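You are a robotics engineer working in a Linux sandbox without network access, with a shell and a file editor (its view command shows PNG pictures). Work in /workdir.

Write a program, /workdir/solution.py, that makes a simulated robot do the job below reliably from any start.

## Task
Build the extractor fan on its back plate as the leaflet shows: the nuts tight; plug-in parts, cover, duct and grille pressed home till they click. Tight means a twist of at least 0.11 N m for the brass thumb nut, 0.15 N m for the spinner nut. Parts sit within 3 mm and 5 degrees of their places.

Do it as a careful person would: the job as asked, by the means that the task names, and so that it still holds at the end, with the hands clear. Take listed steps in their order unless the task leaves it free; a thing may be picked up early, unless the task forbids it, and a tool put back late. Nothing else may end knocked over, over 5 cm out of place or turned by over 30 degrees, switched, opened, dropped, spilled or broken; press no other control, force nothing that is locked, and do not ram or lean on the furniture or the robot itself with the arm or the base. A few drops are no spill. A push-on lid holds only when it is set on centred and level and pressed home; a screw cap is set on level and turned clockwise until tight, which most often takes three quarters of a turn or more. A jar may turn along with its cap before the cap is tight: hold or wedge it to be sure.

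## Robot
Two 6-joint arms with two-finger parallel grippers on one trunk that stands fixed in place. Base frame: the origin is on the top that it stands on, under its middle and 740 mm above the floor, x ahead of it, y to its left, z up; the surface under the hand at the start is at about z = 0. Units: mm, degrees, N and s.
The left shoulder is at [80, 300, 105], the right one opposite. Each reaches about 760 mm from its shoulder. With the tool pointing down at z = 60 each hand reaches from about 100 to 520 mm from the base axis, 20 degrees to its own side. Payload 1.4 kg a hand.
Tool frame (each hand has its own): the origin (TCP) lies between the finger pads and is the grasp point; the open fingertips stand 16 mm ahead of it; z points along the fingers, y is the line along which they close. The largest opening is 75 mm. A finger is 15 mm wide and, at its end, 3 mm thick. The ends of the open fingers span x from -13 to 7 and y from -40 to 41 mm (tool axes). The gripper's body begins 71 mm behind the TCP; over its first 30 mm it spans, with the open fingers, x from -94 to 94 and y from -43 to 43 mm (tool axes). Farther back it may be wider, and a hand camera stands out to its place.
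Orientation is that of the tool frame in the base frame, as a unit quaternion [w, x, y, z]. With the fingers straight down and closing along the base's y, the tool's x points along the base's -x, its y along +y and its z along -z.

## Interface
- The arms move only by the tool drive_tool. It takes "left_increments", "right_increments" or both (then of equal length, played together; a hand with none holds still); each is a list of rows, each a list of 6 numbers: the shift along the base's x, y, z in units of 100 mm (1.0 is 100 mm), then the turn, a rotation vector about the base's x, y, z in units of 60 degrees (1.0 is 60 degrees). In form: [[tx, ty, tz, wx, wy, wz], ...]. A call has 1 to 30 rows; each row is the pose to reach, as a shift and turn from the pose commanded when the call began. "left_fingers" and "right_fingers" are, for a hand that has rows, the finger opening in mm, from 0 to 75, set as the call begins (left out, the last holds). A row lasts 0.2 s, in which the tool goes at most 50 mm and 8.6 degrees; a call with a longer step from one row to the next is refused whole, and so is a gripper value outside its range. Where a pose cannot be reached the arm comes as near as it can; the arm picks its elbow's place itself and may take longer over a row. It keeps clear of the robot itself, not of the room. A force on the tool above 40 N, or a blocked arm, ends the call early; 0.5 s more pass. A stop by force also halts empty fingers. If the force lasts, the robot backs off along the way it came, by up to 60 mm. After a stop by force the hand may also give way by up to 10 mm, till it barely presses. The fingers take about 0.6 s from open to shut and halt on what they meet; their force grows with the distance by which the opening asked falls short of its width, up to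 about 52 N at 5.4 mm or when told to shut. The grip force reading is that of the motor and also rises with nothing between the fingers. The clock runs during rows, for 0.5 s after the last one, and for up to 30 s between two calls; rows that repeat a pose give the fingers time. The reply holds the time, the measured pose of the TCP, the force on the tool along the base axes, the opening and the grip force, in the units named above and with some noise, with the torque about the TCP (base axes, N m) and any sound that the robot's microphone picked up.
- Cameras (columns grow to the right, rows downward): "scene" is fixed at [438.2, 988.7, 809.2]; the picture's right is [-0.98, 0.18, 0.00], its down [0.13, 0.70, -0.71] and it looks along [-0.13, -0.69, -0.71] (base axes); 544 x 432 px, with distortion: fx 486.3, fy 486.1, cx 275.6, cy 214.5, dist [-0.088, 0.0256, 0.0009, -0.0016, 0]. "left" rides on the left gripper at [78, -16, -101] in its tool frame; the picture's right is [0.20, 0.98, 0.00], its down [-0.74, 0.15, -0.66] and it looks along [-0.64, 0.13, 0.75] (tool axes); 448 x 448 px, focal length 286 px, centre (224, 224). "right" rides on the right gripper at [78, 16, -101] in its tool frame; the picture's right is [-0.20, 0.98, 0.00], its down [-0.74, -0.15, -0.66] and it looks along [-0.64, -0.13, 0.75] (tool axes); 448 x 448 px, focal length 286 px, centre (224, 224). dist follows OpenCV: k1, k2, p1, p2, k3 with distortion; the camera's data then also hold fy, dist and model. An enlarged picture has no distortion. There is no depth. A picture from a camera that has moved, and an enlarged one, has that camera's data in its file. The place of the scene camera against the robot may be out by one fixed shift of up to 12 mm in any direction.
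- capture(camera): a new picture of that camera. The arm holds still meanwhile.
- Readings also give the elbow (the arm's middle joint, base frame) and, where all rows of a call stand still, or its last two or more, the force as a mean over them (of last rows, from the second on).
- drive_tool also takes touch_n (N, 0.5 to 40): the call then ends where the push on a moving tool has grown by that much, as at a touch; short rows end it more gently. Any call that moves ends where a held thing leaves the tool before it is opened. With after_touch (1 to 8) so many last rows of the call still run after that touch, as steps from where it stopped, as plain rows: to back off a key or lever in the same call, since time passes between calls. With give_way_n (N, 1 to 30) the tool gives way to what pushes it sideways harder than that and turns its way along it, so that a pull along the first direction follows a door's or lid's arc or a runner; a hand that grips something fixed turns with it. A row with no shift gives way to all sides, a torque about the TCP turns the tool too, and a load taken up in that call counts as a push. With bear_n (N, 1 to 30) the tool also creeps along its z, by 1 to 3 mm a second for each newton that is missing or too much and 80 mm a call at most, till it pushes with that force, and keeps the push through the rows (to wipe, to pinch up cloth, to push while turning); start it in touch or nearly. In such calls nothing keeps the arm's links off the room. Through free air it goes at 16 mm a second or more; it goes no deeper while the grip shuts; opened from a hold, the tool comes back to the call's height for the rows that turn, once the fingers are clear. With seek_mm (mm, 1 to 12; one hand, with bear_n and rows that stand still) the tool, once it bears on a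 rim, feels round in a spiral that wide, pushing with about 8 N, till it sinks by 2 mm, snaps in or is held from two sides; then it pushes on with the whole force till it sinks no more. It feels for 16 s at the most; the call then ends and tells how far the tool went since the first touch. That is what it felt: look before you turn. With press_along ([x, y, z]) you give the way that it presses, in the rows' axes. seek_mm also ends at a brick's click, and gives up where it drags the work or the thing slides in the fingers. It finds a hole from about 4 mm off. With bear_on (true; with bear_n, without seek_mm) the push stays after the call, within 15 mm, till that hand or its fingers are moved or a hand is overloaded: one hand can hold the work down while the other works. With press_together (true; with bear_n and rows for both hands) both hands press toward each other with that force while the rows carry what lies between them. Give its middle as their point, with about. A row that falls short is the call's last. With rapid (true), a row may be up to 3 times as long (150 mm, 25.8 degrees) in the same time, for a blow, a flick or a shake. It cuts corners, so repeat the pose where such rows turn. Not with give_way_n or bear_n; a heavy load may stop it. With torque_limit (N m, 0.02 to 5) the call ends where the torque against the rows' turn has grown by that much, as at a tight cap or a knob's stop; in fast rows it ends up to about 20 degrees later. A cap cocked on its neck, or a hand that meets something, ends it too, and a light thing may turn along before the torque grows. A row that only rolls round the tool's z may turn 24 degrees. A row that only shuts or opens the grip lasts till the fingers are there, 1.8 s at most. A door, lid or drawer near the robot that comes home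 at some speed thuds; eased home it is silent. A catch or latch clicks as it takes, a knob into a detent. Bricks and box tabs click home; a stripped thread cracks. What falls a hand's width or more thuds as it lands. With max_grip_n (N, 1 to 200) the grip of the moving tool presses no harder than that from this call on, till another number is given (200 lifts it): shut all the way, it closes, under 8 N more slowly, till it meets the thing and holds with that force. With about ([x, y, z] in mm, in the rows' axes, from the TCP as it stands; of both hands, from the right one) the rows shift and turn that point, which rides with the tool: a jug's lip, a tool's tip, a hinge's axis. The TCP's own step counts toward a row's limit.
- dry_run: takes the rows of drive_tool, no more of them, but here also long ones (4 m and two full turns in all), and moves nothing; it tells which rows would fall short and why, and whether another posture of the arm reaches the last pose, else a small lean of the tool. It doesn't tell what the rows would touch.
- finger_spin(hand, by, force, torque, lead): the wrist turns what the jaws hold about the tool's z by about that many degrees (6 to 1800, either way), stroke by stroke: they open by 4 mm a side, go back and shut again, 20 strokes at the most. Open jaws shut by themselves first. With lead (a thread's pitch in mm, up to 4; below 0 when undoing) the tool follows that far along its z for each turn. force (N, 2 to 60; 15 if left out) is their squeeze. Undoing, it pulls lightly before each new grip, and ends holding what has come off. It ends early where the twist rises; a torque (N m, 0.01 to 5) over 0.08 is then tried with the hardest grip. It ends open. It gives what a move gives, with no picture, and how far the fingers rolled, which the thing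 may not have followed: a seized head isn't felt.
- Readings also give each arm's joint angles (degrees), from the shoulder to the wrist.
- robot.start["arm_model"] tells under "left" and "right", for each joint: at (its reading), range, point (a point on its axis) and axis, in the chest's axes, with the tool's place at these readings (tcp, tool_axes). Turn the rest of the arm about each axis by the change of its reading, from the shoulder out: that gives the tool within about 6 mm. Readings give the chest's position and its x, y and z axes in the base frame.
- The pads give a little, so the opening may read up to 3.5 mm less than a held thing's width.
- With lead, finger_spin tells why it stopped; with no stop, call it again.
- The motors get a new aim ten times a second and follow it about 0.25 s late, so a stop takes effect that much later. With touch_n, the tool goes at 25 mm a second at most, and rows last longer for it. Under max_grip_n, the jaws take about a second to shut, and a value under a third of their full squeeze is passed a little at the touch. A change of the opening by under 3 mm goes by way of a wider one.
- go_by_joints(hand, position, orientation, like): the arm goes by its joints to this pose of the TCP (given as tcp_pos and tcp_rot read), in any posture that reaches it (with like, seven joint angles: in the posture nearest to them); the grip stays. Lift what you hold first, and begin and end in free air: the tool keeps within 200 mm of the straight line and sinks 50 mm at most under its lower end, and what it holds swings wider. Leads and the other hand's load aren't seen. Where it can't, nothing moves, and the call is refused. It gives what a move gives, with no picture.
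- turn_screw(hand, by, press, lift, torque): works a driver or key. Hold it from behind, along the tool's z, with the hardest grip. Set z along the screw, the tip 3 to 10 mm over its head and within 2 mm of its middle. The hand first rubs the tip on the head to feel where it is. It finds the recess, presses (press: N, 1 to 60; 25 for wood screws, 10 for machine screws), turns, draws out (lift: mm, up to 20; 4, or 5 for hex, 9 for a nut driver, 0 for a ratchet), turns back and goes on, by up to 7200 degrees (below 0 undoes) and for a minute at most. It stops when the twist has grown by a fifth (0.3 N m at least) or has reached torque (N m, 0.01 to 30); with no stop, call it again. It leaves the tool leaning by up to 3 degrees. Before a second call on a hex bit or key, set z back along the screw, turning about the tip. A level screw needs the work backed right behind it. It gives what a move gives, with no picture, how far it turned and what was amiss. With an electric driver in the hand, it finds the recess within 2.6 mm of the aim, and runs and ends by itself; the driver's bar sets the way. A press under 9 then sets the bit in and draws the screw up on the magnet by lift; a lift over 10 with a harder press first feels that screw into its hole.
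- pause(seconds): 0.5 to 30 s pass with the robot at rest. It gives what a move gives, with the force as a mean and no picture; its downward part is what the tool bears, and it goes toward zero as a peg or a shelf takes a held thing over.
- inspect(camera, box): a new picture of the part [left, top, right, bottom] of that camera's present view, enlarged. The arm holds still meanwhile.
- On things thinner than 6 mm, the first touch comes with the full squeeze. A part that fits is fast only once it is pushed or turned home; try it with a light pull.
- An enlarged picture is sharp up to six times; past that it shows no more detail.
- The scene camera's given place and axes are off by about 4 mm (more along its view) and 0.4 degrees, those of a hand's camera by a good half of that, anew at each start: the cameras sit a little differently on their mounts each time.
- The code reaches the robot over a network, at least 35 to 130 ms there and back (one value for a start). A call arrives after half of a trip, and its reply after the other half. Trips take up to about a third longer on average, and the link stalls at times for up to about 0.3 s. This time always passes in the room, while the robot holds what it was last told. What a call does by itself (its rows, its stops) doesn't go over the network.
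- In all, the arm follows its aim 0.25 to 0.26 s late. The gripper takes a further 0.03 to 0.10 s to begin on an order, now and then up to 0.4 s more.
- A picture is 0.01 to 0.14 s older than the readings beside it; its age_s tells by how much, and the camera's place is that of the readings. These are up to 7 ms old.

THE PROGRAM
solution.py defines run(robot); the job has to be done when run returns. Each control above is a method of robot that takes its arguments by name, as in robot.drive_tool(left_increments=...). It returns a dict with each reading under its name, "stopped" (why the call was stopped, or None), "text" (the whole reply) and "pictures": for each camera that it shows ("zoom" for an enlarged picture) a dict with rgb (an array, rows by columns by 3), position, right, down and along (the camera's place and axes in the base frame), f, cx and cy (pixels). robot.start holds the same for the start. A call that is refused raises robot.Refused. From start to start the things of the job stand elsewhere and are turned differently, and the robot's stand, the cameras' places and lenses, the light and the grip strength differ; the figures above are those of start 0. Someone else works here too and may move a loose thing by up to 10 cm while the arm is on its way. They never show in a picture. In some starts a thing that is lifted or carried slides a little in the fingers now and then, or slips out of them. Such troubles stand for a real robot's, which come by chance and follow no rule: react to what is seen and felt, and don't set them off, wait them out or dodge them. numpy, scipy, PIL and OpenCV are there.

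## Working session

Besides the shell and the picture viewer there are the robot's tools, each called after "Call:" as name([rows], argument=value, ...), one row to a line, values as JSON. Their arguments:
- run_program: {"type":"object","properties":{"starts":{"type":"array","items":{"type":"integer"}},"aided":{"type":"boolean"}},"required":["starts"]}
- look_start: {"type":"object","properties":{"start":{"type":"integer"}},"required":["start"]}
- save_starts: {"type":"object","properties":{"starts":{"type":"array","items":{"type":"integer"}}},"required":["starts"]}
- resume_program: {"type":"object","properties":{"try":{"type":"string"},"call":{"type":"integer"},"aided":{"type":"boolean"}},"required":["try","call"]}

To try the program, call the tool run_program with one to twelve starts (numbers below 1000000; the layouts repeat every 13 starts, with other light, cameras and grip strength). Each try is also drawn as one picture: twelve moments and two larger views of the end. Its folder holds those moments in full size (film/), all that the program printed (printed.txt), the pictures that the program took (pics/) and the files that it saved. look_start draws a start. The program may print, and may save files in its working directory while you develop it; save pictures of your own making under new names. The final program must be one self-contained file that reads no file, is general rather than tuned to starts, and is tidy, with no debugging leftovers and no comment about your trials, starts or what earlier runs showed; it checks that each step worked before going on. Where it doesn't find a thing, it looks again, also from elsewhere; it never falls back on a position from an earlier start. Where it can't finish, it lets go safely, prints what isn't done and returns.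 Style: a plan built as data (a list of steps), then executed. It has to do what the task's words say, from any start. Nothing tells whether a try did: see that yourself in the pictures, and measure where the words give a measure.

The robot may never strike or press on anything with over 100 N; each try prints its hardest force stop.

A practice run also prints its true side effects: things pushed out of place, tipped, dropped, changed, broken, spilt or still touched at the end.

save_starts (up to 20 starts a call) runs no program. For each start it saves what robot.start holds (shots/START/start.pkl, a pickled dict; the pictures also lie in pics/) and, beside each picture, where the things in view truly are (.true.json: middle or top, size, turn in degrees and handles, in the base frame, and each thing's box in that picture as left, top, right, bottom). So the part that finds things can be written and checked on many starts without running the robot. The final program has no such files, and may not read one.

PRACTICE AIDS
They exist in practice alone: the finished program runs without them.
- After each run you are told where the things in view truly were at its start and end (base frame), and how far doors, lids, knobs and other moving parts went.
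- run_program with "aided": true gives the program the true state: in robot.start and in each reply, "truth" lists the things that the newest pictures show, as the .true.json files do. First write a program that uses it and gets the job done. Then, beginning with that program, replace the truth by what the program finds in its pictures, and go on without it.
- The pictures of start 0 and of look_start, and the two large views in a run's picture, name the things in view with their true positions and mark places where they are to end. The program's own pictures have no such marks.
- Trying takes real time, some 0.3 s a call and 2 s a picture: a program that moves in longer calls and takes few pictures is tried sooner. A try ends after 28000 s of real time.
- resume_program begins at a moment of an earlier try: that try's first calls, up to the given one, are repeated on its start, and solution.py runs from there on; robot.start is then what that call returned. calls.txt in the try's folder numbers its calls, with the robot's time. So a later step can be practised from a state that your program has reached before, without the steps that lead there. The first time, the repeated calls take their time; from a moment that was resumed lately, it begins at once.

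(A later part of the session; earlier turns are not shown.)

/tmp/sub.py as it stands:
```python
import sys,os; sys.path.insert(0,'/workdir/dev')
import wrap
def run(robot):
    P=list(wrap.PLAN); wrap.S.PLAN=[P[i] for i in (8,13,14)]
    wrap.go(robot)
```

```bash
cd /workdir; ls runs | tail -14; cat dev/xlib.py dev/lib.py dev/d.py dev/sub.py; ls runs/040_start26 runs/040_start26/film
```

```text
039_start4
039_start8
040_start26
040_start27
040_start28
040_start29
040_start30
040_start31
040_start32
040_start33
040_start34
040_start35
040_start36
040_start37
"""Helpers for experiments: from xlib import *"""
import sys,os,pickle,time,json; sys.path.insert(0,'/workdir/dev')
from mock import S,NAMES,lib
globals().update({k:v for k,v in vars(S).items() if not k.startswith('__')})
def truth_parts(b,layout):
    for t in json.load(open(f'/workdir/shots/{layout}/pics/000_scene.true.json'))['things']:
        T=standing(*t['centre'][:2],t['yaw'])
        if 'leaflet' in t['name']: b.leaflet=T
        else: b.loose.append(Part(KINDS[NAMES[t['name']]],T@pose((0,-11*(t['name']=='fan motor'),0)),0.8))
class P(pickle.Pickler):
    def persistent_id(s,o):
        if o is s.robot: return 'robot'
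        if isinstance(o,Kind): return o.name
    def reducer_override(s,o):
        if isinstance(o,View): return (_view,(o.rgb,o.f,o.centre,o.read))
        return NotImplemented
def _view(rgb,f,c,read): return View(dict(rgb=rgb,f=f,cx=c[0]+.5,cy=c[1]+.5,position=read[:3,3],right=read[:3,0],down=read[:3,1],along=read[:3,2]))
class U(pickle.Unpickler):
    def persistent_load(s,i): return s.robot if i=='robot' else KINDS[i]
def save(b,name,looks=True):
    for a in b.arms: a.reply={k:v for k,v in a.reply.items() if k!='pictures'}
    keep=b.looks
    if not looks: b.looks=[replace(l,view=None) for l in keep]
    with open(name+'.state','wb') as f: p=P(f); p.robot=b.robot; p.dump(b)
    b.looks=keep
def restore(robot,path):
    u=U(open(path,'rb')); u.robot=robot; b=u.load()
    r=robot.pause(seconds=0.5)
    for a in b.arms:
        q=a.q; a.note(r)
        if abs(q-a.q).max()>.25: print('restore: q differs',a.name,a.q-q)
    return b
def offline(path):
    u=U(open(path,'rb')); u.robot=None; return u.load()
def show(views,cam,targets,others,name):
    lib.sheet([lib.overlay(S,v,cam,targets,others,2) for v in views],name,2)
def extra(a): return [l for l in a.reply['text'].split('\n') if l and ('out of reach' in l or not l.startswith(('left','right','clock','chest')))]
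def tru(a,name): return [(t['centre'],t['yaw'],t['tilt']) for t in a.reply.get('truth',[]) if name in t['name']]
def pic(path):
    from PIL import Image
    p=json.load(open(path.replace('.png','.json'))); p['rgb']=np.array(Image.open(path).convert('RGB')); return View(p)
def layout_of(robot):
    mine={(t['name'],tuple(t['centre'])) for t in robot.start['truth']}
    return max(range(13),key=lambda l:len(mine&{(t['name'],tuple(t['centre'])) for t in json.load(open(f'/workdir/shots/{l}/pics/000_scene.true.json'))['things']}))
import glob,types,sys,os,numpy as np,cv2,importlib.util
from PIL import Image
def source(): return ''.join(open(f).read() for f in sorted(glob.glob('/workdir/src/*.py')))
def load():
    if 'S_mod' in sys.modules: return sys.modules['S_mod']
    path='S_src.py' if '/runs/' in os.getcwd() and os.path.exists('solution.py') and not os.path.exists('S_src.py') else '/tmp/S_%d.py'%os.getpid()
    open(path,'w').write(source()); sys.dont_write_bytecode=True
    spec=importlib.util.spec_from_file_location('S_mod',os.path.abspath(path)); m=importlib.util.module_from_spec(spec); sys.modules['S_mod']=m; spec.loader.exec_module(m); return m
np.set_printoptions(precision=2,suppress=True,linewidth=200)
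def overlay(S,view,cam,targets,others,scale=1,col=(0,255,255),im=None):
    if im is None: im=cv2.resize(view.rgb,None,fx=scale,fy=scale,interpolation=cv2.INTER_CUBIC)
    for t in targets:
        e=S.expected_edges(view,cam,t,[x for x in targets if x is not t]+others)
        if not len(e.points): continue
        for p in e.pixels(cam)[0]:
            x,y=np.round((p+.5)*scale-.5).astype(int); im[y,x]=col
            if scale>=2: im[y-1:y+1,x-1:x+1]=col
    return im
def sheet(ims,out,cols=3):
    h=max(i.shape[0] for i in ims);w=max(i.shape[1] for i in ims);rows=-(-len(ims)//cols)
    W=np.zeros((h*rows,w*cols,3),np.uint8)
    for k,i in enumerate(ims): W[k//cols*h:k//cols*h+i.shape[0],k%cols*w:k%cols*w+i.shape[1]]=i
    Image.fromarray(W).save(out)
"""python dev/d.py RUN n1 n2 ... [-w]: draws dumps (close view only unless -w) to /tmp/d.png"""
from xlib import *
import glob,re
def files(run): return sorted([f for f in glob.glob(run+'/pics/*.png') if not os.path.basename(f).startswith('000_')],key=lambda f:int(os.path.basename(f).split('_')[0]))
def model(k): return {'plate':PLATE,'leaflet':LEAFLET}.get(k) or MODELS[k]
def load(run,n):
    d=pickle.load(open(f'{run}/d/{int(n):03d}.pkl','rb')); F=files(run); d['views']=[pic(F[k-1]) for k in d['pics']]
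    d['bodies']=[Body(model(k),T) for k,T in d['targets']]; d['hand']=Body(hand_model(round(d['opening'])),d['tool'],True); return d
def gamma(v,g=.6):
    v.rgb=(255*(v.rgb/255.)**g).astype(np.uint8); return v
if __name__=='__main__':
    a=sys.argv[1:]; wide='-w' in a; raw='-r' in a; a=[x for x in a if x[0]!='-']; ims=[]; run=None
    for n in a:
        if not n.isdigit(): run='/workdir/runs/'+n; continue
        d=load(run,n)
        for v in d['views'] if wide else d['views'][-1:]:
            im=lib.overlay(S,gamma(v),d['cam'],[] if raw else d['bodies'],[d['hand']],1); im=cv2.resize(im,(448,448)); cv2.putText(im,n,(5,20),0,.7,(255,255,0),2); ims.append(im)
    lib.sheet(ims,'/tmp/d.png',min(len(ims),4 if len(ims)>6 else 3))
def sub(f,a,b,cnt=1):
    f='/workdir/src/'+[x for x in __import__('os').listdir('/workdir/src') if x.startswith(f)][0]
    s=open(f).read(); assert a in s,(f,a); open(f,'w').write(s.replace(a,b) if cnt==0 else s.replace(a,b,cnt))
def cut(f,a,b,new=''):
    """Replaces from the start of a up to (not including) b; b=None: to the end."""
    f='/workdir/src/'+[x for x in __import__('os').listdir('/workdir/src') if x.startswith(f)][0]
    s=open(f).read(); i=s.index(a); j=len(s) if b is None else s.index(b,i+1); open(f,'w').write(s[:i]+new+s[j:]); return s[i:j]
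runs/040_start26:
S_src.py
calls.txt
d
film
film.png
lags.txt
log.txt
pics
printed.txt
pulses.txt
s00.state
s01.state
s02.state
s03.state
s04.state
s05.state
solution.py
survey.state

runs/040_start26/film:
00_0s.png
01_32s.png
02_79s.png
03_124s.png
04_183s.png
05_262s.png
06_325s.png
07_463s.png
08_583s.png
09_728s.png
10_1004s.png
11_1062s.png
```

```bash
cd /workdir; for s in 31 35; do echo == $s; grep -v "    look" runs/040_start$s/log.txt | awk '/STEP 10/{p=1} /STEP 11/{p=0} p' | cut -c1-220 | head -70; done
```

```text
== 31
 1253 STEP 10 cover
 1258   pick right cover [661. -78.] tilt -44 skew 0
 1264    loose cover m 0.79 98 moved [-4.8 -1.   0.6 -0.1 -0.1 -0.2] d065
 1278     trim 11 pulses, off [ 0.1  0.1  2.3 -0.2  0.1 -0.2]
 1285    held w 43.0 m 0.91 off [ 3.8 -0.2  3.  -0.1 -0.4 -0.2] d066
 1285   put_down right cover
 1296     trim 1 pulses, off [ 0.6  3.4  6.3  0.7 -0.2  0.3]
 1305    put at [160. -78.]
 1313   pick left cover [160. -78.] tilt -8 skew 0
 1322    loose cover m 0.92 156 moved [-1.6 -0.9 -2.1  0.2 -0.1 -0.3] d067
 1331     trim 5 pulses, off [-0.2 -0.3  1.3  0.5 -0.2  0.4]
 1337    held w 43.1 m 0.74 off [-0.2  1.  -2.5 -1.1  1.5  0.5] d068
 1346    WATCH m 0.47 best 0.77 moved [-0.3 -0.2 -2.4  0.1 -2.4  0. ] d069
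 1346    sight m 0.93 622 jump [-0.5  0.6 -1.4] held 0.77 rel [ 2.4  0.4 45.6] lean [-0.3 -2.4] yaw -0.6 d070
 1349    sight m 0.94 558 jump [-0.8 -0.4 -0.3] held 0.80 rel [ 1.2  0.4 19.9] lean [-0.4  0. ] yaw 0.1 d071
 1352    WATCH m 0.51 best 0.76 moved [ 2.4 -0.7 -1.5  0.1 -0.3  0. ] d072
 1352    sight m 0.94 526 jump [ 0.1 -0.1  0.1] held 0.76 rel [ 0.9 -3.8 10.8] lean [-0.1 -0.1] yaw -0.0 d073
 1361     trim 8 pulses, off [ 0.8 -0.8  5.8 -0.7 -0.5  0. ]
 1361    WATCH m 0.52 best 0.90 moved [ 3.3 -0.6 -1.6  0.2 -0.9  0.3] d074
 1361    sight m 0.95 515 jump [-0.5 -0.6  0.2] held 0.90 rel [ 0.8 -2.2 11.4] lean [-0.9 -1.3] yaw -0.3 d075
 1368     trim 6 pulses, off [ 0.2 -0.4  2.7 -0.2 -0.7 -0.1]
 1372    push to 0 4 N -> rel [-1.   1.1  2.4] F [0.4, -0.1, 6.7] sounds [] w 43.1
 1373    push to 0 8 N -> rel [-1.   1.2  1.7] F [2.3, -2.2, 13.2] sounds [] w 43.1
 1375    push to 0 12 N -> rel [-1.4  1.5  0.7] F [2.0, -2.0, 17.2] sounds [] w 42.9
 1377    push to 0 17 N -> rel [-1.7  1.5 -0.1] F [0.1, -0.4, 20.3] sounds [] w 42.9
 1379    push to 0 24 N -> rel [-2.6  0.7 -2.1] F [-2.5, 1.7, 25.5] sounds [] w 42.9
 1382    sight m 0.95 526 jump [ 1.   1.3 -0.2] held 0.85 rel [ 0.9 -4.3 10.1] lean [0.1 0.3] yaw -0.3 d076
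 1387     trim 4 pulses, off [ 0.7 -0.5  5.1 -0.1 -0.3  0. ]
 1387    WATCH m 0.55 best 0.93 moved [ 2.8 -0.8 -1.8  0.1 -0.7  0. ] d077
 1387    sight m 0.94 518 jump [-0.5 -0.9 -0.1] held 0.93 rel [ 0.5 -2.6 11.3] lean [-0.1 -1. ] yaw 0.0 d078
 1403     trim 14 pulses, off [ 0.3 -0.5  6.1 -0.9 -0.8  0.1]
 1407    push to 0 4 N -> rel [ 0.  -0.7  9. ] F [0.2, 0.5, 9.7] sounds [] w 42.9
 1409    push to 0 8 N -> rel [-0.3 -0.5  8.4] F [-2.9, 1.6, 13.7] sounds [] w 42.9
 1411    push to 0 12 N -> rel [ 0.1 -1.1  7.8] F [-4.6, 3.3, 15.3] sounds [] w 42.9
 1415    sight m 0.95 511 jump [-0.4 -0.1  0. ] held 0.91 rel [ 0.4 -0.3 11. ] lean [-0.3  0. ] yaw 0.1 d079
 1429     trim 14 pulses, off [ 0.5 -0.5  6.  -0.2 -0.2  0. ]
 1429    WATCH m 0.62 best 0.93 moved [-0.1  0.1  0.4  0.2  0.   0.1] d080
 1429    sight m 0.94 504 jump [ 0.6  0.7 -0.1] held 0.93 rel [ 1.   0.8 10.3] lean [-0.4 -0.3] yaw -0.2 d081
 1445     trim 14 pulses, off [-0.5 -1.8  5.9 -0.4 -0.4 -0.2]
 1449    push to 0 4 N -> rel [0.5 1.3 8.8] F [2.7, -1.9, 12.7] sounds [] w 42.9
 1452    push to 0 8 N -> rel [1.3 0.4 7.9] F [-2.2, 1.6, 14.4] sounds [] w 42.9
 1454    push to 0 12 N -> rel [0.7 0.7 7.5] F [3.6, -3.1, 20.3] sounds [] w 42.9
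 1457    WATCH m 0.58 best 0.95 moved [ 3.4 -0.7 -1.8  0.2 -0.7  0.3] d082
 1457    sight m 0.93 516 jump [-0.6 -0.7  0.2] held 0.95 rel [ 0.9 -4.5 12.2] lean [-0.6 -0.7] yaw -0.4 d083
 1461       reply left w 42.9 [390.5  25.3  55. ] F [0.3, 0.6, 0.8] | None | ['heard: pop']
 1465     trim 7 pulses, off [-1.3 -1.2  7.2 -0.7 -0.6 -0.2]
 1465    WATCH m 0.53 best 0.95 moved [-3.8  0.7  2.4  0.3  0.3 -0.1] d084
 1465    sight m 0.93 509 jump [ 0.4  0.6 -0.3] held 0.95 rel [ 1.8  2.4 10. ] lean [-1.1 -0.3] yaw -0.2 d085
 1481     trim 14 pulses, off [-0.3 -1.2  3.6 -0.2 -0.1 -0.2]
 1485    push to 0 4 N -> rel [1.5 0.1 6.3] F [5.9, -5.3, 14.0] sounds [] w 42.9
 1487    push to 0 8 N -> rel [ 2.2 -0.7  5.7] F [6.2, -3.4, 16.3] sounds [] w 42.9
 1489    push to 0 12 N -> rel [ 1.4 -0.2  5.1] F [2.6, -0.8, 19.4] sounds [] w 42.9
 1492    WATCH m 0.55 best 0.93 moved [ 0.7  0.  -0.2  0.2  0.7  0.1] d086
 1492    sight m 0.95 514 jump [0.  0.  0.1] held 0.93 rel [ 2.  -0.9 10.3] lean [-1.2  0.6] yaw -0.2 d087
 1501     trim 8 pulses, off [ 0.1 -2.4  5.2 -0.3 -0.2 -0.3]
 1501    sight m 0.93 507 jump [0.5 0.3 0.1] held 0.81 rel [ 1.9 -0.5  9.7] lean [-0.3 -0.3] yaw -0.3 d088
 1510     trim 8 pulses, off [-0.4 -2.7  5.5 -0.4 -0.2 -0.2]
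 1514    push to 0 4 N -> rel [ 1.5 -0.5  6. ] F [5.9, -4.3, 12.5] sounds [] w 42.9
 1516    push to 0 8 N -> rel [ 2.  -1.4  5.1] F [-2.0, 2.5, 12.7] sounds [] w 42.9
 1518    push to 0 12 N -> rel [ 0.9 -0.4  4.8] F [1.2, -1.3, 17.9] sounds [] w 42.9
 1521    sight m 0.94 506 jump [-0.2  0.4  0.2] held 0.85 rel [ 2.1 -1.5  7.6] lean [-0.5  0. ] yaw -0.1 d089
 1536     trim 14 pulses, off [-0.4 -2.4  3.2 -0.4 -0.1 -0.2]
 1536    sight m 0.94 522 jump [-0.4 -0.6  0.1] held 0.81 rel [ 2.1 -1.7  7.8] lean [-0.4 -0.1] yaw -0.2 d090
 1551     trim 14 pulses, off [ 0.4 -1.8  3.2 -0.7  0.   0. ]
 1555    push to 0 4 N -> rel [ 1.8 -1.1  5.4] F [2.7, -2.2, 9.9] sounds [] w 42.9
 1557    push to 0 8 N -> rel [ 0.4 -0.5  4.3] F [-1.5, -0.7, 13.0] sounds [] w 42.9
 1559    push to 0 12 N -> rel [ 0.4 -0.6  3.6] F [-2.6, 0.7, 15.4] sounds [] w 42.9
 1562    WATCH m 0.57 best 0.94 moved [ 3.9 -1.  -2.6  0.   0.3  0.1] d091
 1562    sight m 0.94 553 jump [ 0.9  0.6 -0.3] held 0.94 rel [ 1.3 -6.2 14.3] lean [-0.3  0.5] yaw 0.1 d092
 1568     trim 5 pulses, off [-4.1 -0.8  8.  -0.6 -0.4 -0.3]
== 35
 1213 STEP 10 cover
 1213   pick left cover [ 139. -120.] tilt -8 skew 0
 1218    loose cover m 0.92 154 moved [ 0.5 -0.2 -0.6  0.1 -0.1  0.1] d061
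 1222     trim 1 pulses, off [ 0.3 -0.1  2.5 -0.1  0.  -0.1]
 1229    held w 43.2 m 0.82 off [-0.9  0.3  0.7 -0.2  0.   0. ] d062
 1237    sight m 0.92 628 jump [ 0.6  1.2 -0.2] held 0.68 rel [ 1.8  0.5 41.9] lean [ 0.1 -0.3] yaw -0.7 d063
 1240    sight m 0.91 623 jump [-0.6 -0.9 -0.1] held 0.68 rel [-1.2 -0.2 19.1] lean [ 0.  -0.2] yaw -0.1 d064
 1243    WATCH m 0.51 best 0.73 moved [ 2.5 -0.3 -1.7 -0.1 -0.3  0. ] d065
 1243    sight m 0.95 576 jump [-0.1 -0.5 -0.1] held 0.73 rel [-0.7 -2.9 11.2] lean [ 0.2 -0.6] yaw 0.1 d066
 1247     trim 3 pulses, off [ 0.8 -0.9  5.5 -1.1 -0.8  0.1]
 1247    WATCH m 0.47 best 0.89 moved [-1.3  0.1  3.1 -0.1 -3.  -0.3] d067
 1247    sight m 0.95 528 jump [0.2 0.3 0.1] held 0.89 rel [0.3 3.1 7.1] lean [-0.2 -4.4] yaw 0.3 d068
 1252     trim 4 pulses, off [ 0.   0.1 -4.2 -0.9 -0.5 -0.2]
 1255    push to 0 4 N -> rel [0.6 0.1 0.4] F [-6.0, 6.2, 2.1] sounds [] w 43.2
 1257    push to 0 8 N -> rel [-0.1  0.1  0. ] F [-0.8, -0.3, 11.1] sounds [] w 43.2
 1259    push to 0 12 N -> rel [ 0.3 -0.2 -0.9] F [-3.0, 2.4, 12.5] sounds [] w 43.2
 1261    push to 0 17 N -> rel [ 0.5 -0.3 -1.3] F [-1.7, 1.6, 19.1] sounds [] w 43.2
 1263    push to 0 24 N -> rel [ 0.8 -0.8 -2.2] F [-2.5, 1.4, 25.3] sounds [] w 43.2
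 1266    WATCH m 0.59 best 0.82 moved [ 0.4 -0.1 -1.8 -0.1  1.4  0.1] d069
 1266    sight m 0.95 631 jump [-0.3  0.1  0.1] held 0.82 rel [-0.7 -4.3 10.3] lean [0.1 1.9] yaw -0.1 d070
 1272     trim 5 pulses, off [ 0.7 -0.4  4.3 -0.1  0.  -0.1]
 1272    WATCH m 0.55 best 0.88 moved [ 1.   0.  -0.2  0.2 -0.9  0.4] d071
 1272    sight m 0.96 560 jump [ 0.5  0.2 -0.1] held 0.88 rel [ 0.3 -1.3  9.1] lean [-0.2 -1. ] yaw -0.6 d072
 1275     trim 1 pulses, off [ 0.3 -0.3  2.4 -0.3 -0.2 -0.1]
 1279    push to 0 4 N -> rel [ 0.7 -1.7  1.5] F [1.2, -2.0, 9.4] sounds [] w 43.2
 1280    push to 0 8 N -> rel [ 0.7 -1.7  1.1] F [0.9, -1.6, 12.4] sounds [] w 43.2
 1282    push to 0 12 N -> rel [ 0.  -1.7  0.9] F [-0.1, -1.2, 16.5] sounds [] w 43.2
 1284    push to 0 17 N -> rel [ 0.8 -2.1  0.2] F [0.4, -1.4, 21.8] sounds [] w 43.2
 1286    push to 0 24 N -> rel [ 0.5 -4.1 -1.4] F [-0.7, 0.0, 26.6] sounds [] w 43.2
 1290    sight m 0.95 587 jump [-0.2 -0.2 -0.1] held 0.79 rel [-0.4 -1.6  9.3] lean [0.  0.2] yaw -0.0 d073
 1292     trim 2 pulses, off [ 0.5 -0.4  4.5 -0.4 -0.1  0. ]
 1292    sight m 0.95 550 jump [ 0.5  0.4 -0.1] held 0.91 rel [0.5 1.4 9.1] lean [-0.2 -0.4] yaw -0.1 d074
 1294     trim 1 pulses, off [ 0.4 -0.6  4.5 -0.4 -0.2 -0.1]
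 1298    push to 0 4 N -> rel [0.5 0.1 1.6] F [4.4, -4.0, 11.5] sounds [] w 43.2
 1300    push to 0 8 N -> rel [0.1 0.  1.2] F [4.2, -4.2, 15.0] sounds [] w 43.2
 1301    push to 0 12 N -> rel [0.6 0.  0.9] F [1.6, -1.7, 17.5] sounds [] w 43.2
 1303    push to 0 17 N -> rel [0.2 0.1 0.1] F [-0.3, -0.7, 20.6] sounds [] w 43.2
 1305    push to 0 24 N -> rel [ 1.  -2.  -1.4] F [-1.3, 0.2, 27.2] sounds [] w 43.2
 1309    sight m 0.94 602 jump [-0.5 -0.4  0.1] held 0.86 rel [ 0.2 -2.3  8.6] lean [-0.1  0.3] yaw 0.1 d075
 1310     trim 1 pulses, off [ 0.4 -0.6  3.7 -0.4 -0.1  0. ]
 1310    sight m 0.95 564 jump [-0.2 -0.3  0. ] held 0.85 rel [0.5 0.7 8.3] lean [-0.2 -0.3] yaw 0.1 d076
 1310     trim 0 pulses, off [ 0.6 -0.3  3.7 -0.4 -0.1  0.1]
 1315    push to 0 4 N -> rel [ 0.1 -0.6  1.8] F [2.2, -3.8, 10.3] sounds [] w 43.2
 1316    push to 0 8 N -> rel [ 0.3 -0.9  1.1] F [2.5, -2.5, 14.1] sounds [] w 43.2
 1318    push to 0 12 N -> rel [ 0.  -1.1  0.8] F [3.0, -1.8, 17.0] sounds [] w 43.2
 1320    push to 0 17 N -> rel [ 0.4 -1.4  0.3] F [1.3, -1.1, 21.7] sounds [] w 43.2
 1322    push to 0 24 N -> rel [ 0.8 -3.3 -1.3] F [-1.6, 0.8, 25.8] sounds [] w 43.2
 1326    WATCH m 0.53 best 0.89 moved [ 1.5 -0.4 -2.4  0.   2.   0. ] d077
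 1326    sight m 0.95 593 jump [0.4 0.6 0. ] held 0.89 rel [-0.3 -4.4 11.3] lean [-0.1  2.4] yaw -0.0 d078
 1333     trim 6 pulses, off [ 0.7 -0.5  5.6 -0.2 -0.3  0. ]
 1333    sight m 0.95 540 jump [ 0.1  0.3 -0.1] held 0.77 rel [-0.6  0.9 10.3] lean [ 0.1 -0.3] yaw 0.0 d079
 1333     trim 0 pulses, off [ 0.6 -0.8  5.7 -0.2 -0.3  0. ]
 1338    push to 0 4 N -> rel [0.8 0.5 5.8] F [4.1, -2.8, 13.2] sounds [] w 43.2
 1340    push to 0 8 N -> rel [-0.4  0.3  5.5] F [1.9, -1.8, 14.8] sounds [] w 43.2
 1342    push to 0 12 N -> rel [0.8 0.2 5.4] F [1.6, -1.6, 19.6] sounds [] w 43.2
 1345    sight m 0.95 575 jump [-0.1 -0.5  0.2] held 0.76 rel [-0.3 -3.5  7.8] lean [-0.1  0.4] yaw 0.0 d080
 1349     trim 3 pulses, off [ 0.4 -0.3  3.  -0.2  0.1  0. ]
 1349    sight m 0.96 547 jump [-0.2  0.   0. ] held 0.75 rel [-0.1 -1.1  7.6] lean [-0.2 -0.1] yaw 0.0 d081
 1352     trim 2 pulses, off [ 0.4 -0.5  2.9 -0.3  0.1  0. ]
 1356    push to 0 4 N -> rel [ 1.  -1.6  4.8] F [1.4, -1.9, 10.2] sounds [] w 43.2
 1358    push to 0 8 N -> rel [-0.2 -1.4  2.9] F [0.2, -0.3, 13.8] sounds [] w 43.1
 1360    push to 0 12 N -> rel [ 1.1 -1.6  2.5] F [-2.2, 1.6, 16.3] sounds [] w 43.1
 1363    WATCH m 0.13 best 0.80 moved [-0.2  0.1 -0.7  0.   3.5 -0.2] d082
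 1363    sight m 0.95 540 jump [ 0.4 -0.1 -0.3] held 0.80 rel [ 0.  -0.7  9.2] lean [-0.2  4. ] yaw 0.1 d083
 1368     trim 4 pulses, off [-2.7  2.1 17.   0.3  0.5  0. ]
 1368    WATCH m 0.41 best 0.86 moved [ 3.6 -0.2  0.4  0.3 -4.   0.9] d084
 1368    sight m 0.95 548 jump [-0.2  0.1  0.3] held 0.86 rel [ 0.3 -5.  20.2] lean [-0.2 -3.4] yaw -0.9 d085
 1376     trim 7 pulses, off [ 0.6 -0.2  3.6 -0.7 -0.4  0. ]
 1380    push to 0 4 N -> rel [1.2 2.4 6.7] F [2.9, -1.4, 11.7] sounds [] w 43.1
 1383    push to 0 8 N -> rel [-0.3  2.4  6.1] F [1.9, -2.0, 14.4] sounds [] w 43.2
```

```bash
cd /workdir; python dev/d.py 040_start31 68 71 72 74 77 82 84 91; grep -v "    look" runs/040_start31/log.txt | awk '/STEP 10/{p=1} /STEP 11/{p=0} p' | cut -c1-200 | tail -n +71 | grep -v "push to" | tail -42
```

```text
 1700    WATCH m 0.55 best 0.92 moved [ 0.8 -0.4 -0.9  0.   0.4 -0.1] d111
 1700    sight m 0.93 518 jump [-0.4 -0.7  0.3] held 0.92 rel [ 0.1 -1.9 13. ] lean [-0.6 -0.2] yaw 0.0 d112
 1704     trim 4 pulses, off [-2.7 -0.5  8.4 -0.6 -0.2  0. ]
 1716    WATCH m 0.59 best 0.95 moved [-1.   0.3  1.   0.2 -0.7  0.1] d113
 1716    sight m 0.93 502 jump [0.3 0.5 0. ] held 0.95 rel [ 1.  -1.  11.7] lean [-0.7 -0.6] yaw -0.2 d114
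 1722     trim 5 pulses, off [-0.1 -0.1  6.7 -0.7 -0.7  0.1]
 1722    sight m 0.93 503 jump [ 0.8  0.5 -0.3] held 0.94 rel [ 1.3 -0.8 11.6] lean [-0.7 -0.7] yaw -0.1 d115
 1727     trim 4 pulses, off [-0.7 -0.3  6.9 -0.6 -0.7 -0.1]
 1739    sight m 0.94 509 jump [-0.2  0.7  0.2] held 0.95 rel [ 1.1 -1.2 11.9] lean [-0.5 -0.3] yaw -0.1 d116
 1743     trim 4 pulses, off [-1.1 -2.8  7.  -0.5 -0.3 -0.2]
 1743    sight m 0.92 522 jump [-0.4 -0.9 -0.2] held 0.94 rel [ 1.1 -0.9 11.8] lean [-0.5 -0.4] yaw -0.1 d117
 1748     trim 4 pulses, off [-1.1 -2.5  7.2 -0.5 -0.4 -0.2]
 1760    WATCH m 0.59 best 0.95 moved [-0.6  0.1  0.5  0.1 -0.5  0.1] d118
 1760    sight m 0.94 515 jump [-0.1 -0.1  0.3] held 0.95 rel [ 1.5 -0.6 11.5] lean [-0.7 -0.7] yaw -0.2 d119
 1765     trim 4 pulses, off [ 1.4 -1.   6.8 -0.8 -0.6  0.1]
 1765    sight m 0.96 510 jump [ 0.3  0.5 -0.2] held 0.89 rel [ 1.7 -0.6 11.6] lean [-0.7 -0.6] yaw 0.0 d120
 1769     trim 4 pulses, off [ 1.1 -1.2  7.1 -0.7 -0.4  0.1]
 1781    sight m 0.94 517 jump [0.1 0.4 0.2] held 0.78 rel [ 1.  -0.8 11.9] lean [-0.4 -0.3] yaw 0.1 d121
 1786     trim 5 pulses, off [-1.  -0.9  6.9 -0.8 -0.3  0. ]
 1786    sight m 0.93 509 jump [ 0.7  0.4 -0.2] held 0.94 rel [ 1.  -0.1 11.7] lean [-0.8 -0.2] yaw 0.0 d122
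 1791     trim 4 pulses, off [-1.9 -1.6  7.  -0.8 -0.3 -0.1]
 1801 TROUBLE Trouble('the cover does not go in') ['install', 'insert']
 1801 PRINT cover: the cover does not go in
 1806   put_down left cover
 1815    WATCH m 0.42 best 0.67 moved [-6.2  1.5  4.   0.2  0.   0. ] d123
 1822     trim 4 pulses, off [-1.5  3.9  7.   1.  -0.9  2.4]
 1830    put at [ 98. 563.]
 1830 STEP 10 cover
 1830   pick left cover [ 98. 563.] tilt -8 skew 0
 1832    loose cover m 0.89 170 moved [1.3 7.7 1.5 0.  0.  0.8] d124
 1845     trim 9 pulses, off [ 0.3  0.8  3.   0.1 -0.1 -0.2]
 1851    held w 43.1 m 0.65 off [-1.9  0.5 -3.  -0.2 -1.5 -0.1] d125
 1859    sight m 0.93 595 jump [-0.3  1.6 -1.3] held 0.76 rel [ 4.3 -0.7 40.8] lean [-0.4  0.2] yaw -1.0 d126
 1862    sight m 0.95 586 jump [-0.2 -0.6  0.1] held 0.53 rel [-0.3 -1.2 14.9] lean [0.2 0.6] yaw -0.0 d127
 1864    sight m 0.95 563 jump [-0.6 -0.5  0. ] held 0.67 rel [-0.4  0.1  7.9] lean [0.3 0.3] yaw 0.1 d128
 1868     trim 3 pulses, off [ 0.4 -0.5  2.7 -0.4 -0.5  0.1]
 1868    sight m 0.94 538 jump [-0.2 -0.2  0.1] held 0.50 rel [0.3 0.5 7.2] lean [-0.4 -0.4] yaw 0.1 d129
 1868     trim 0 pulses, off [ 0.5 -0.3  2.6 -0.4 -0.4  0.1]
 1872       reply left w 43.1 [377.6  24.4  49.4] F [4.3, -2.3, 7.5] | None | ['heard: snap']
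 1879    sight m 0.92 700 jump [0.2 0.5 0. ] d130
 1879    fitted? cover m 0.81 152 off [ 0.1 -0.3  0.2  0.2  0.  -0.1] sd [0.3 0.4 0.4 0.4 0.4 0.3]
 1879 PRINT fitted: cover
```

View /tmp/d.png

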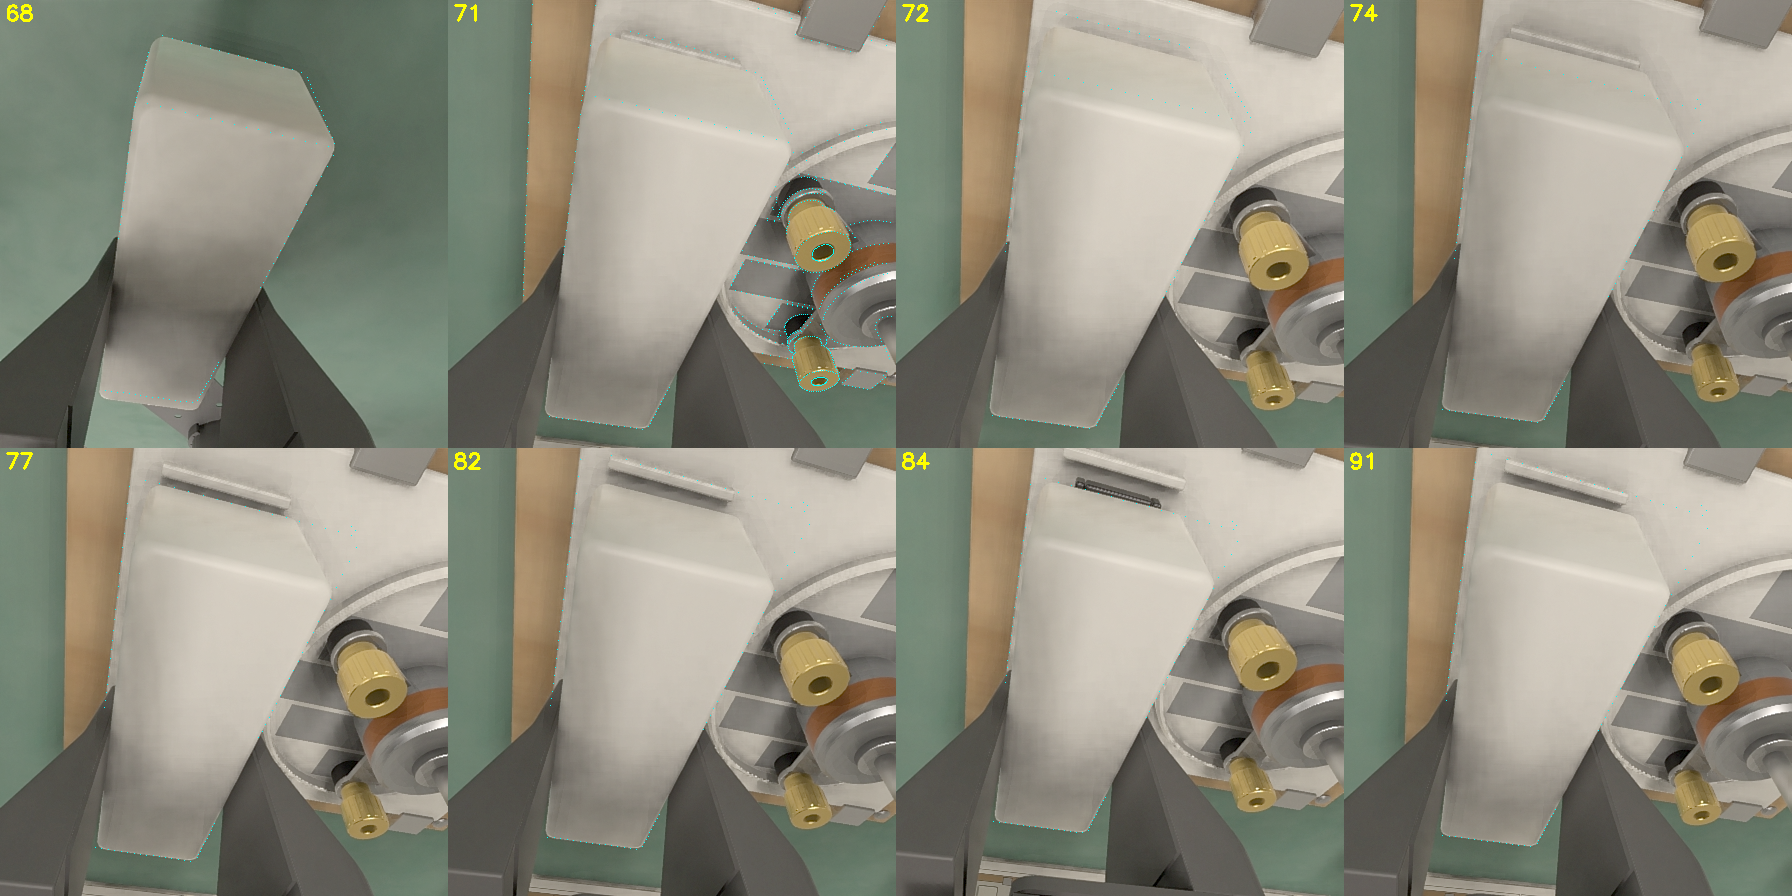

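```bash
cd /workdir; for s in 26 27 28 29 30 31 32 33 34 35 36 37; do awk -v s=$s '/ pick /{k=$4} /WATCH/{ if (k!="cover") print s,k,$0}' runs/040_start$s/log.txt; done | cut -c1-130 | sed 's/  */ /g'
```

```text
27 thumb 604 WATCH m 0.27 best 0.58 moved [ 1.8 -0.6 -3.3 -0.3 2.8 0.1] d032
30 thumb 917 WATCH m 0.50 best 0.50 moved [0. 0. 0. 0. 0. 0.] d039
30 duct 1823 WATCH m 0.10 best 0.63 moved [0. 0. 0. 0. 0. 0.] d095
30 duct 1831 WATCH m 0.05 best 0.96 moved [10.1 0.3 3.2 -0.2 5.7 0.1] d097
30 duct 1871 WATCH m 0.46 best 0.58 moved [0. 0. 0. 0. 0. 0.] d101
30 duct 1874 WATCH m 0.38 best 0.52 moved [0. 0. 0. 0. 0. 0.] d103
30 duct 1879 WATCH m 0.45 best 0.51 moved [0. 0. 0. 0. 0. 0.] d105
30 grille 2041 WATCH m 0.10 best 0.79 moved [-6. -1.3 2.8 3.6 3.1 -0.4] d118
30 grille 2138 WATCH m 0.20 best 0.78 moved [ 0.2 -0.6 2. 1.8 4.5 -0.2] d124
30 grille 2234 WATCH m 0.06 best 0.79 moved [-3.7 -1.3 3.2 4. 6.1 -0.5] d130
31 motor 377 WATCH m 0.54 best 0.55 moved [0. 0. 0. 0. 0. 0.] d020
31 spinner 2006 WATCH m 0.51 best 0.51 moved [0. 0. 0. 0. 0. 0.] d140
32 damp 1172 WATCH m 0.07 best 1.00 moved [-1.3 0. 0.8 0. 0.3 0. ] d054
32 capacitor 1289 WATCH m 0.56 best 0.56 moved [0. 0. 0. 0. 0. 0.] d068
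32 capacitor 1297 WATCH m 0.25 best 0.45 moved [ 6.5 -1.2 -1.1 0. 14.1 0. ] d071
32 capacitor 1302 WATCH m 0.24 best 0.60 moved [ 2.4 -1.9 2.8 0.1 -10.1 -0.1] d073
32 capacitor 1332 WATCH m 0.35 best 0.52 moved [0. 0. 0. 0. 0. 0.] d075
32 capacitor 1339 WATCH m 0.27 best 0.38 moved [0. 0. 0. 0. 0. 0.] d077
32 capacitor 1355 WATCH m 0.26 best 0.28 moved [0. 0. 0. 0. 0. 0.] d079
32 capacitor 1358 WATCH m 0.24 best 0.44 moved [0. 0. 0. 0. 0. 0.] d081
32 capacitor 1381 WATCH m 0.29 best 0.41 moved [0. 0. 0. 0. 0. 0.] d083
32 capacitor 1386 WATCH m 0.25 best 0.35 moved [0. 0. 0. 0. 0. 0.] d085
32 capacitor 1403 WATCH m 0.20 best 0.48 moved [ 5.7 -1.8 -1.5 -0.1 -6.5 0. ] d087
32 capacitor 1415 WATCH m 0.26 best 0.36 moved [0. 0. 0. 0. 0. 0.] d090
32 capacitor 1421 WATCH m 0.13 best 0.40 moved [-4.4 0.8 -2.2 0.1 -4.7 0. ] d092
32 capacitor 1428 WATCH m 0.13 best 0.60 moved [ 0.8 0.8 -9. 0. 4.5 0. ] d094
32 capacitor 1433 WATCH m 0.21 best 0.43 moved [ 1.4 -0.8 8.7 -0.2 5.3 0.1] d096
32 capacitor 1446 WATCH m 0.07 best 0.13 moved [0. 0. 0. 0. 0. 0.] d098
32 duct 1945 WATCH m 0.43 best 0.51 moved [0. 0. 0. 0. 0. 0.] d129
32 duct 1948 WATCH m 0.42 best 0.45 moved [0. 0. 0. 0. 0. 0.] d131
32 duct 1956 WATCH m 0.48 best 0.54 moved [0. 0. 0. 0. 0. 0.] d133
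33 motor 451 WATCH m 0.48 best 0.49 moved [0. 0. 0. 0. 0. 0.] d020
33 duct 1801 WATCH m 0.14 best 0.26 moved [0. 0. 0. 0. 0. 0.] d091
34 motor 404 WATCH m 0.53 best 0.54 moved [0. 0. 0. 0. 0. 0.] d021
34 duct 1737 WATCH m 0.49 best 0.52 moved [0. 0. 0. 0. 0. 0.] d087
34 duct 1740 WATCH m 0.44 best 0.45 moved [0. 0. 0. 0. 0. 0.] d089
34 duct 1750 WATCH m 0.36 best 0.42 moved [0. 0. 0. 0. 0. 0.] d091
37 motor 392 WATCH m 0.41 best 0.45 moved [0. 0. 0. 0. 0. 0.] d022
37 motor 398 WATCH m 0.39 best 0.37 moved [0. 0. 0. 0. 0. 0.] d024
37 spinner 1551 WATCH m 0.56 best 0.57 moved [0. 0. 0. 0. 0. 0.] d083
37 duct 1775 WATCH m 0.37 best 0.53 moved [0. 0. 0. 0. 0. 0.] d092
37 duct 1778 WATCH m 0.48 best 0.48 moved [0. 0. 0. 0. 0. 0.] d094
37 duct 1789 WATCH m 0.52 best 0.51 moved [0. 0. 0. 0. 0. 0.] d096
```

```bash
cd /workdir; for s in 26 27 28 29 30 32 33 34 36 37; do awk -v s=$s '/ pick /{k=$4} /WATCH|held w|TROUB/{ if (k=="cover") print s,k,$0}' runs/040_start$s/log.txt; done | cut -c1-130 | sed 's/  */ /g'; cat dev/plates.json | head -c 600
```

```text
30 cover 1152 TROUBLE Trouble('the cover is not where it was') ['install', 'fetch', 'bring_near', 'bring_near', 'pick', 'reach_fo
30 cover 1402 held w 43.3 m 0.83 off [0.6 0.1 5.9 0.2 0.6 0.2] d070
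30 cover 1409 WATCH m 0.36 best 0.82 moved [ 1.6 0.1 2.1 -0.1 -0.6 -0.1] d071
30 cover 1452 held w 42.8 m 0.86 off [-0.4 -0.1 0.5 0. 0. 0.3] d073
32 cover 1543 held w 42.8 m 0.77 off [ 1.3 -0.3 1.3 0.3 -0.5 0.1] d106
32 cover 1582 held w 43.2 m 0.84 off [-0.6 -0.1 -1. -0.1 -0.1 0.1] d108
33 cover 1388 held w 43.3 m 0.80 off [-0.2 0.3 -1.3 -0.3 0.1 -0.1] d065
33 cover 1400 WATCH m 0.53 best 0.86 moved [ 1.5 -0.2 -1.5 -0.2 0.5 -0.4] d068
33 cover 1409 WATCH m 0.45 best 0.81 moved [ 0.5 0.1 0.7 0.1 -1.4 0.3] d070
33 cover 1434 WATCH m 0.37 best 0.87 moved [ 0.6 -0.1 -1.3 -0.1 3.3 -0.2] d072
33 cover 1439 WATCH m 0.42 best 0.85 moved [ 0.7 -0.1 -0.4 0.1 -0.2 0.2] d074
34 cover 1295 held w 43.3 m 0.83 off [-1.1 0.7 2.1 -0.1 0.1 0. ] d060
34 cover 1337 held w 43.4 m 0.83 off [ 0.2 0.2 0.1 -0.4 0.1 0.1] d062
37 cover 1314 held w 43.2 m 0.85 off [ 0.4 -0.3 1.4 0.7 0.4 0. ] d065
37 cover 1356 held w 43.3 m 0.89 off [-0.8 0.9 -0.3 -0.5 -0.2 -0.2] d067
{"0": [420.0, 159.0, -135], "1": [370.0, 311.0, -90], "2": [396.0, 135.0, -135], "3": [430.0, 104.0, -135], "4": [379.0, 219.0, -90], "5": [382.0, 118.0, -90], "6": [386.0, 216.0, -90], "7": [422.0, 97.0, -135], "8": [381.0, 212.0, -90], "9": [435.0, 93.0, -135], "10": [461.0, 140.0, -135], "11": [388.0, 215.0, -90], "12": [429.0, 168.0, -135]}
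```

```bash
cd /workdir; grep -v "    look" runs/040_start32/log.txt | awk '/STEP 7/{p=1} /STEP 10/{p=0} p' | cut -c1-175 | grep -v "trim" | head -75; python dev/d.py 040_start32 53 54 66 67 69 71 73 77
```

```text
 1039 STEP 7 damp sensor
 1039   pick left damp sensor [233. -14.] tilt 0 skew 0
 1048    loose damp sensor m 0.98 74 moved [-3.2 -0.5 -2.1  0.   0.2  1.1] d043
 1060    held w 17.3 m 1.00 off [-0.8  0.  -1.7 -0.3 -0.3 -0.1] d044
 1065    sight m 0.92 658 jump [-3.1  1.4 -1.3] held 0.95 rel [-0.4 -0.3 17.7] lean [ 0.1 -0.1] yaw 0.1 d045
 1068    sight m 0.93 613 jump [ 0.2 -0.7  0.3] held 0.97 rel [ 1.3  1.4 11. ] lean [ 0.  -0.2] yaw 0.1 d046
 1071    sight m 0.92 635 jump [ 0.  -0.1  0. ] held 0.95 rel [-0.6 -0.6 10.6] lean [0.4 0.2] yaw 0.1 d047
 1075    push to 0 4 N -> rel [-1.8  1.7 -1.4] F [2.2, -1.4, 9.0] sounds [] w 17.3
 1077    push to 0 8 N -> rel [-1.2  1.1 -1.9] F [2.9, -2.8, 13.0] sounds [] w 17.3
 1079    push to 0 12 N -> rel [-2.2  1.7 -2.3] F [0.8, -1.9, 16.7] sounds [] w 17.3
 1081    push to 0 17 N -> rel [-1.7  1.8 -3.2] F [-1.2, -0.6, 19.8] sounds [] w 17.3
 1083    push to 0 24 N -> rel [-1.   3.  -5.2] F [-1.0, -0.5, 24.6] sounds [] w 17.3
 1086    sight m 0.92 586 jump [0.1 0.5 0.3] held 0.96 rel [1.9 2.5 7.8] lean [-0.3 -0.6] yaw -0.1 d048
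 1092    sight m 0.91 639 jump [ 0.  -0.3 -0.2] held 0.95 rel [ 0.5 -0.6 11.1] lean [0.3 0.5] yaw -0.1 d049
 1104    push to 0 4 N -> rel [-1.9  1.3 -1.7] F [0.9, -1.7, 8.7] sounds [] w 17.3
 1106    push to 0 8 N -> rel [-1.1  1.3 -2.3] F [-1.3, -0.6, 11.8] sounds [] w 17.3
 1108    push to 0 12 N -> rel [-1.7  1.4 -3.1] F [-2.8, 0.2, 13.3] sounds [] w 17.3
 1110    push to 0 17 N -> rel [-1.8  1.7 -3.7] F [-1.1, 1.0, 19.5] sounds [] w 17.3
 1112    push to 0 24 N -> rel [-1.9  2.6 -5.2] F [-1.5, 1.2, 25.3] sounds [] w 17.3
 1115    sight m 0.94 606 jump [-0.4  0.1 -0.1] held 0.97 rel [0.7 1.2 8.5] lean [-0.3 -0.4] yaw -0.0 d050
 1124    sight m 0.93 627 jump [ 0.2 -0.1 -0.1] held 0.95 rel [-1.2 -0.5  9.1] lean [0.3 0. ] yaw -0.0 d051
 1128    push to 0 4 N -> rel [-1.1  0.8 -1.1] F [2.1, -2.1, 10.1] sounds [] w 17.3
 1130    push to 0 8 N -> rel [-1.6  1.1 -2.1] F [0.0, -0.9, 11.2] sounds [] w 17.3
 1131    push to 0 12 N -> rel [-1.5  1.2 -2.7] F [-1.8, -0.4, 14.0] sounds [] w 17.3
 1133    push to 0 17 N -> rel [-2.2  1.7 -3.2] F [-0.3, -1.5, 18.3] sounds [] w 17.3
 1135    push to 0 24 N -> rel [-1.7  2.4 -4.9] F [-2.1, -0.3, 26.2] sounds [] w 17.3
 1139    sight m 0.91 587 jump [-0.3 -0.1  0.3] held 0.95 rel [1.4 2.4 7.9] lean [-0.3 -0.4] yaw -0.0 d052
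 1142    sight m 0.93 612 jump [ 0.3 -0.1 -0.1] held 0.82 rel [-0.7  0.5  9.3] lean [0.5 0.2] yaw 0.0 d053
 1148    push to 0 4 N -> rel [-0.9  0.7 -1.6] F [-0.9, -0.9, 7.8] sounds [] w 17.3
 1150    push to 0 8 N -> rel [-1.6  0.9 -2.4] F [-0.6, -0.1, 10.5] sounds [] w 17.3
 1152       reply left w 17.3 [336.4 126.8  40.5] F [-0.6, -1.1, 15.3] | None | ['heard: snap']
 1152    push to 0 12 N -> rel [-1.6  0.8 -2.9] F [-0.6, -1.1, 15.3] sounds ['snap'] w 17.3
 1154       reply left w 17.3 [336.7 127.3  42.8] F [2.2, -3.3, 4.4] | None | ['heard: pop']
 1162       reply left w 27.3 [334.3 129.3  43.1] F [0.7, -1.5, 3.2] | None | ['heard: snap']
 1164 TROUBLE Trouble('the damp sensor does not stay latched') ['install']
 1164 PRINT damp sensor: the damp sensor does not stay latched
 1166       reply left w 17.1 [334.5 130.8  65.2] F [0.5, -0.8, -0.7] | None | ['heard: pop']
 1166   put_down left damp sensor
 1172    WATCH m 0.07 best 1.00 moved [-1.3  0.   0.8  0.   0.3  0. ] d054
 1182    put at [ 99. -78.]
 1182 STEP 7 damp sensor
 1182   pick left damp sensor [ 99. -78.] tilt 0 skew 0
 1184    loose damp sensor m 0.98 73 moved [-0.9  0.2 -0.7  0.   0.2  0.4] d055
 1195    held w 17.2 m 1.00 off [-0.3 -0.1  1.3  0.1  0.4  0.6] d056
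 1200    sight m 0.91 711 jump [-2.9  0.3 -1. ] held 0.98 rel [ 1.5 -1.6 19.7] lean [-0.3  0.1] yaw 0.4 d057
 1203    sight m 0.92 655 jump [-0.2 -0.4 -0.4] held 0.96 rel [ 2.3 -0.5 11.4] lean [-0.3  0.2] yaw 0.3 d058
 1207    sight m 0.91 664 jump [0.  0.4 0.2] held 0.95 rel [-1.4 -1.  10.9] lean [0.4 0.3] yaw -0.2 d059
 1214       reply left w 17.1 [336.1 125.7  44.6] F [2.2, -2.9, 8.5] | None | ['heard: snap']
 1214    push to 0 4 N -> rel [-1.9  0.9 -1.5] F [2.2, -2.9, 8.5] sounds ['snap'] w 17.1
 1220    sight m 0.93 630 jump [0.  0.3 0.1] d060
 1220    fitted? damp sensor m 0.97 122 off [ 0.3  0.  -0.5  0.   0.1  0.7] sd [0.5 0.2 0.6 0.4 0.5 0.5]
 1220 PRINT fitted: damp sensor
 1220 STEP 8 timer
 1220   pick left timer [504. 175.] tilt 0 skew 0
 1224    loose timer m 0.97 80 moved [-1.5 -1.6 -2.7 -0.1  0.   0.8] d061
 1236    held w 14.9 m 0.96 off [-0.7  0.1 -1.2 -0.2  0.4  0. ] d062
 1240    sight m 0.85 647 jump [-2.8  0.3 -1.1] held 0.92 rel [ 2.5 -0.4 17.1] lean [ 0.2 -0.4] yaw 0.0 d063
 1242    sight m 0.89 597 jump [-0.7 -0.9 -0.2] held 0.89 rel [ 3.6  0.9 10.3] lean [-0.1 -0.4] yaw 0.1 d064
 1251    sight m 0.89 599 jump [ 0.7  1.3 -0.2] held 0.92 rel [-1.5  0.4  8.8] lean [0.3 0.3] yaw -0.0 d065
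 1258    push to 0 4 N -> rel [-1.2  0.3  0.9] F [2.9, -3.8, 10.0] sounds [] w 14.9
 1260       reply left w 14.9 [376.4 127.2  42. ] F [-0.3, -2.0, 10.2] | None | ['heard: snap']
 1260    push to 0 8 N -> rel [-1.3  0.7 -3.3] F [-0.3, -2.0, 10.2] sounds ['snap'] w 14.9
 1266    sight m 0.91 597 jump [0.2 0.3 0.2] d066
 1266    fitted? timer m 0.90 134 off [ 0.4 -0.1 -1.  -0.1  0.3  0.4] sd [0.5 0.2 0.6 0.4 0.4 0.3]
 1266 PRINT fitted: timer
 1269 STEP 9 capacitor
 1269   pick left capacitor [ 264. -202.] tilt -24 skew 0
 1275    loose capacitor m 0.92 96 moved [ 2.4 -1.4 -1.2 -0.1  0.   0.1] d067
 1289    WATCH m 0.56 best 0.56 moved [0. 0. 0. 0. 0. 0.] d068
 1289    held w 16.8 m 0.56 off [-11.8  -0.1  -8.8   0.4  -0.6   0. ] d069
 1294    sight m 0.89 342 jump [-1.4  0.4 -0.7] held 0.43 rel [ 0.4  1.9 17.6] lean [-0.2 -0.2] yaw -0.2 d070
 1297    WATCH m 0.25 best 0.45 moved [ 6.5 -1.2 -1.1  0.  14.1  0. ] d071
 1297    sight m 0.88 299 jump [0.1 0.  0. ] held 0.45 rel [0.7 8.1 9.6] lean [ -3.1 -13.8] yaw -0.0 d072
 1302    WATCH m 0.24 best 0.60 moved [  2.4  -1.9   2.8   0.1 -10.1  -0.1] d073
 1302    sight m 0.87 315 jump [0.1 0.3 0.1] held 0.60 rel [ 3.6 20.4 11.6] lean [-0.5 -1.1] yaw 0.1 d074
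```

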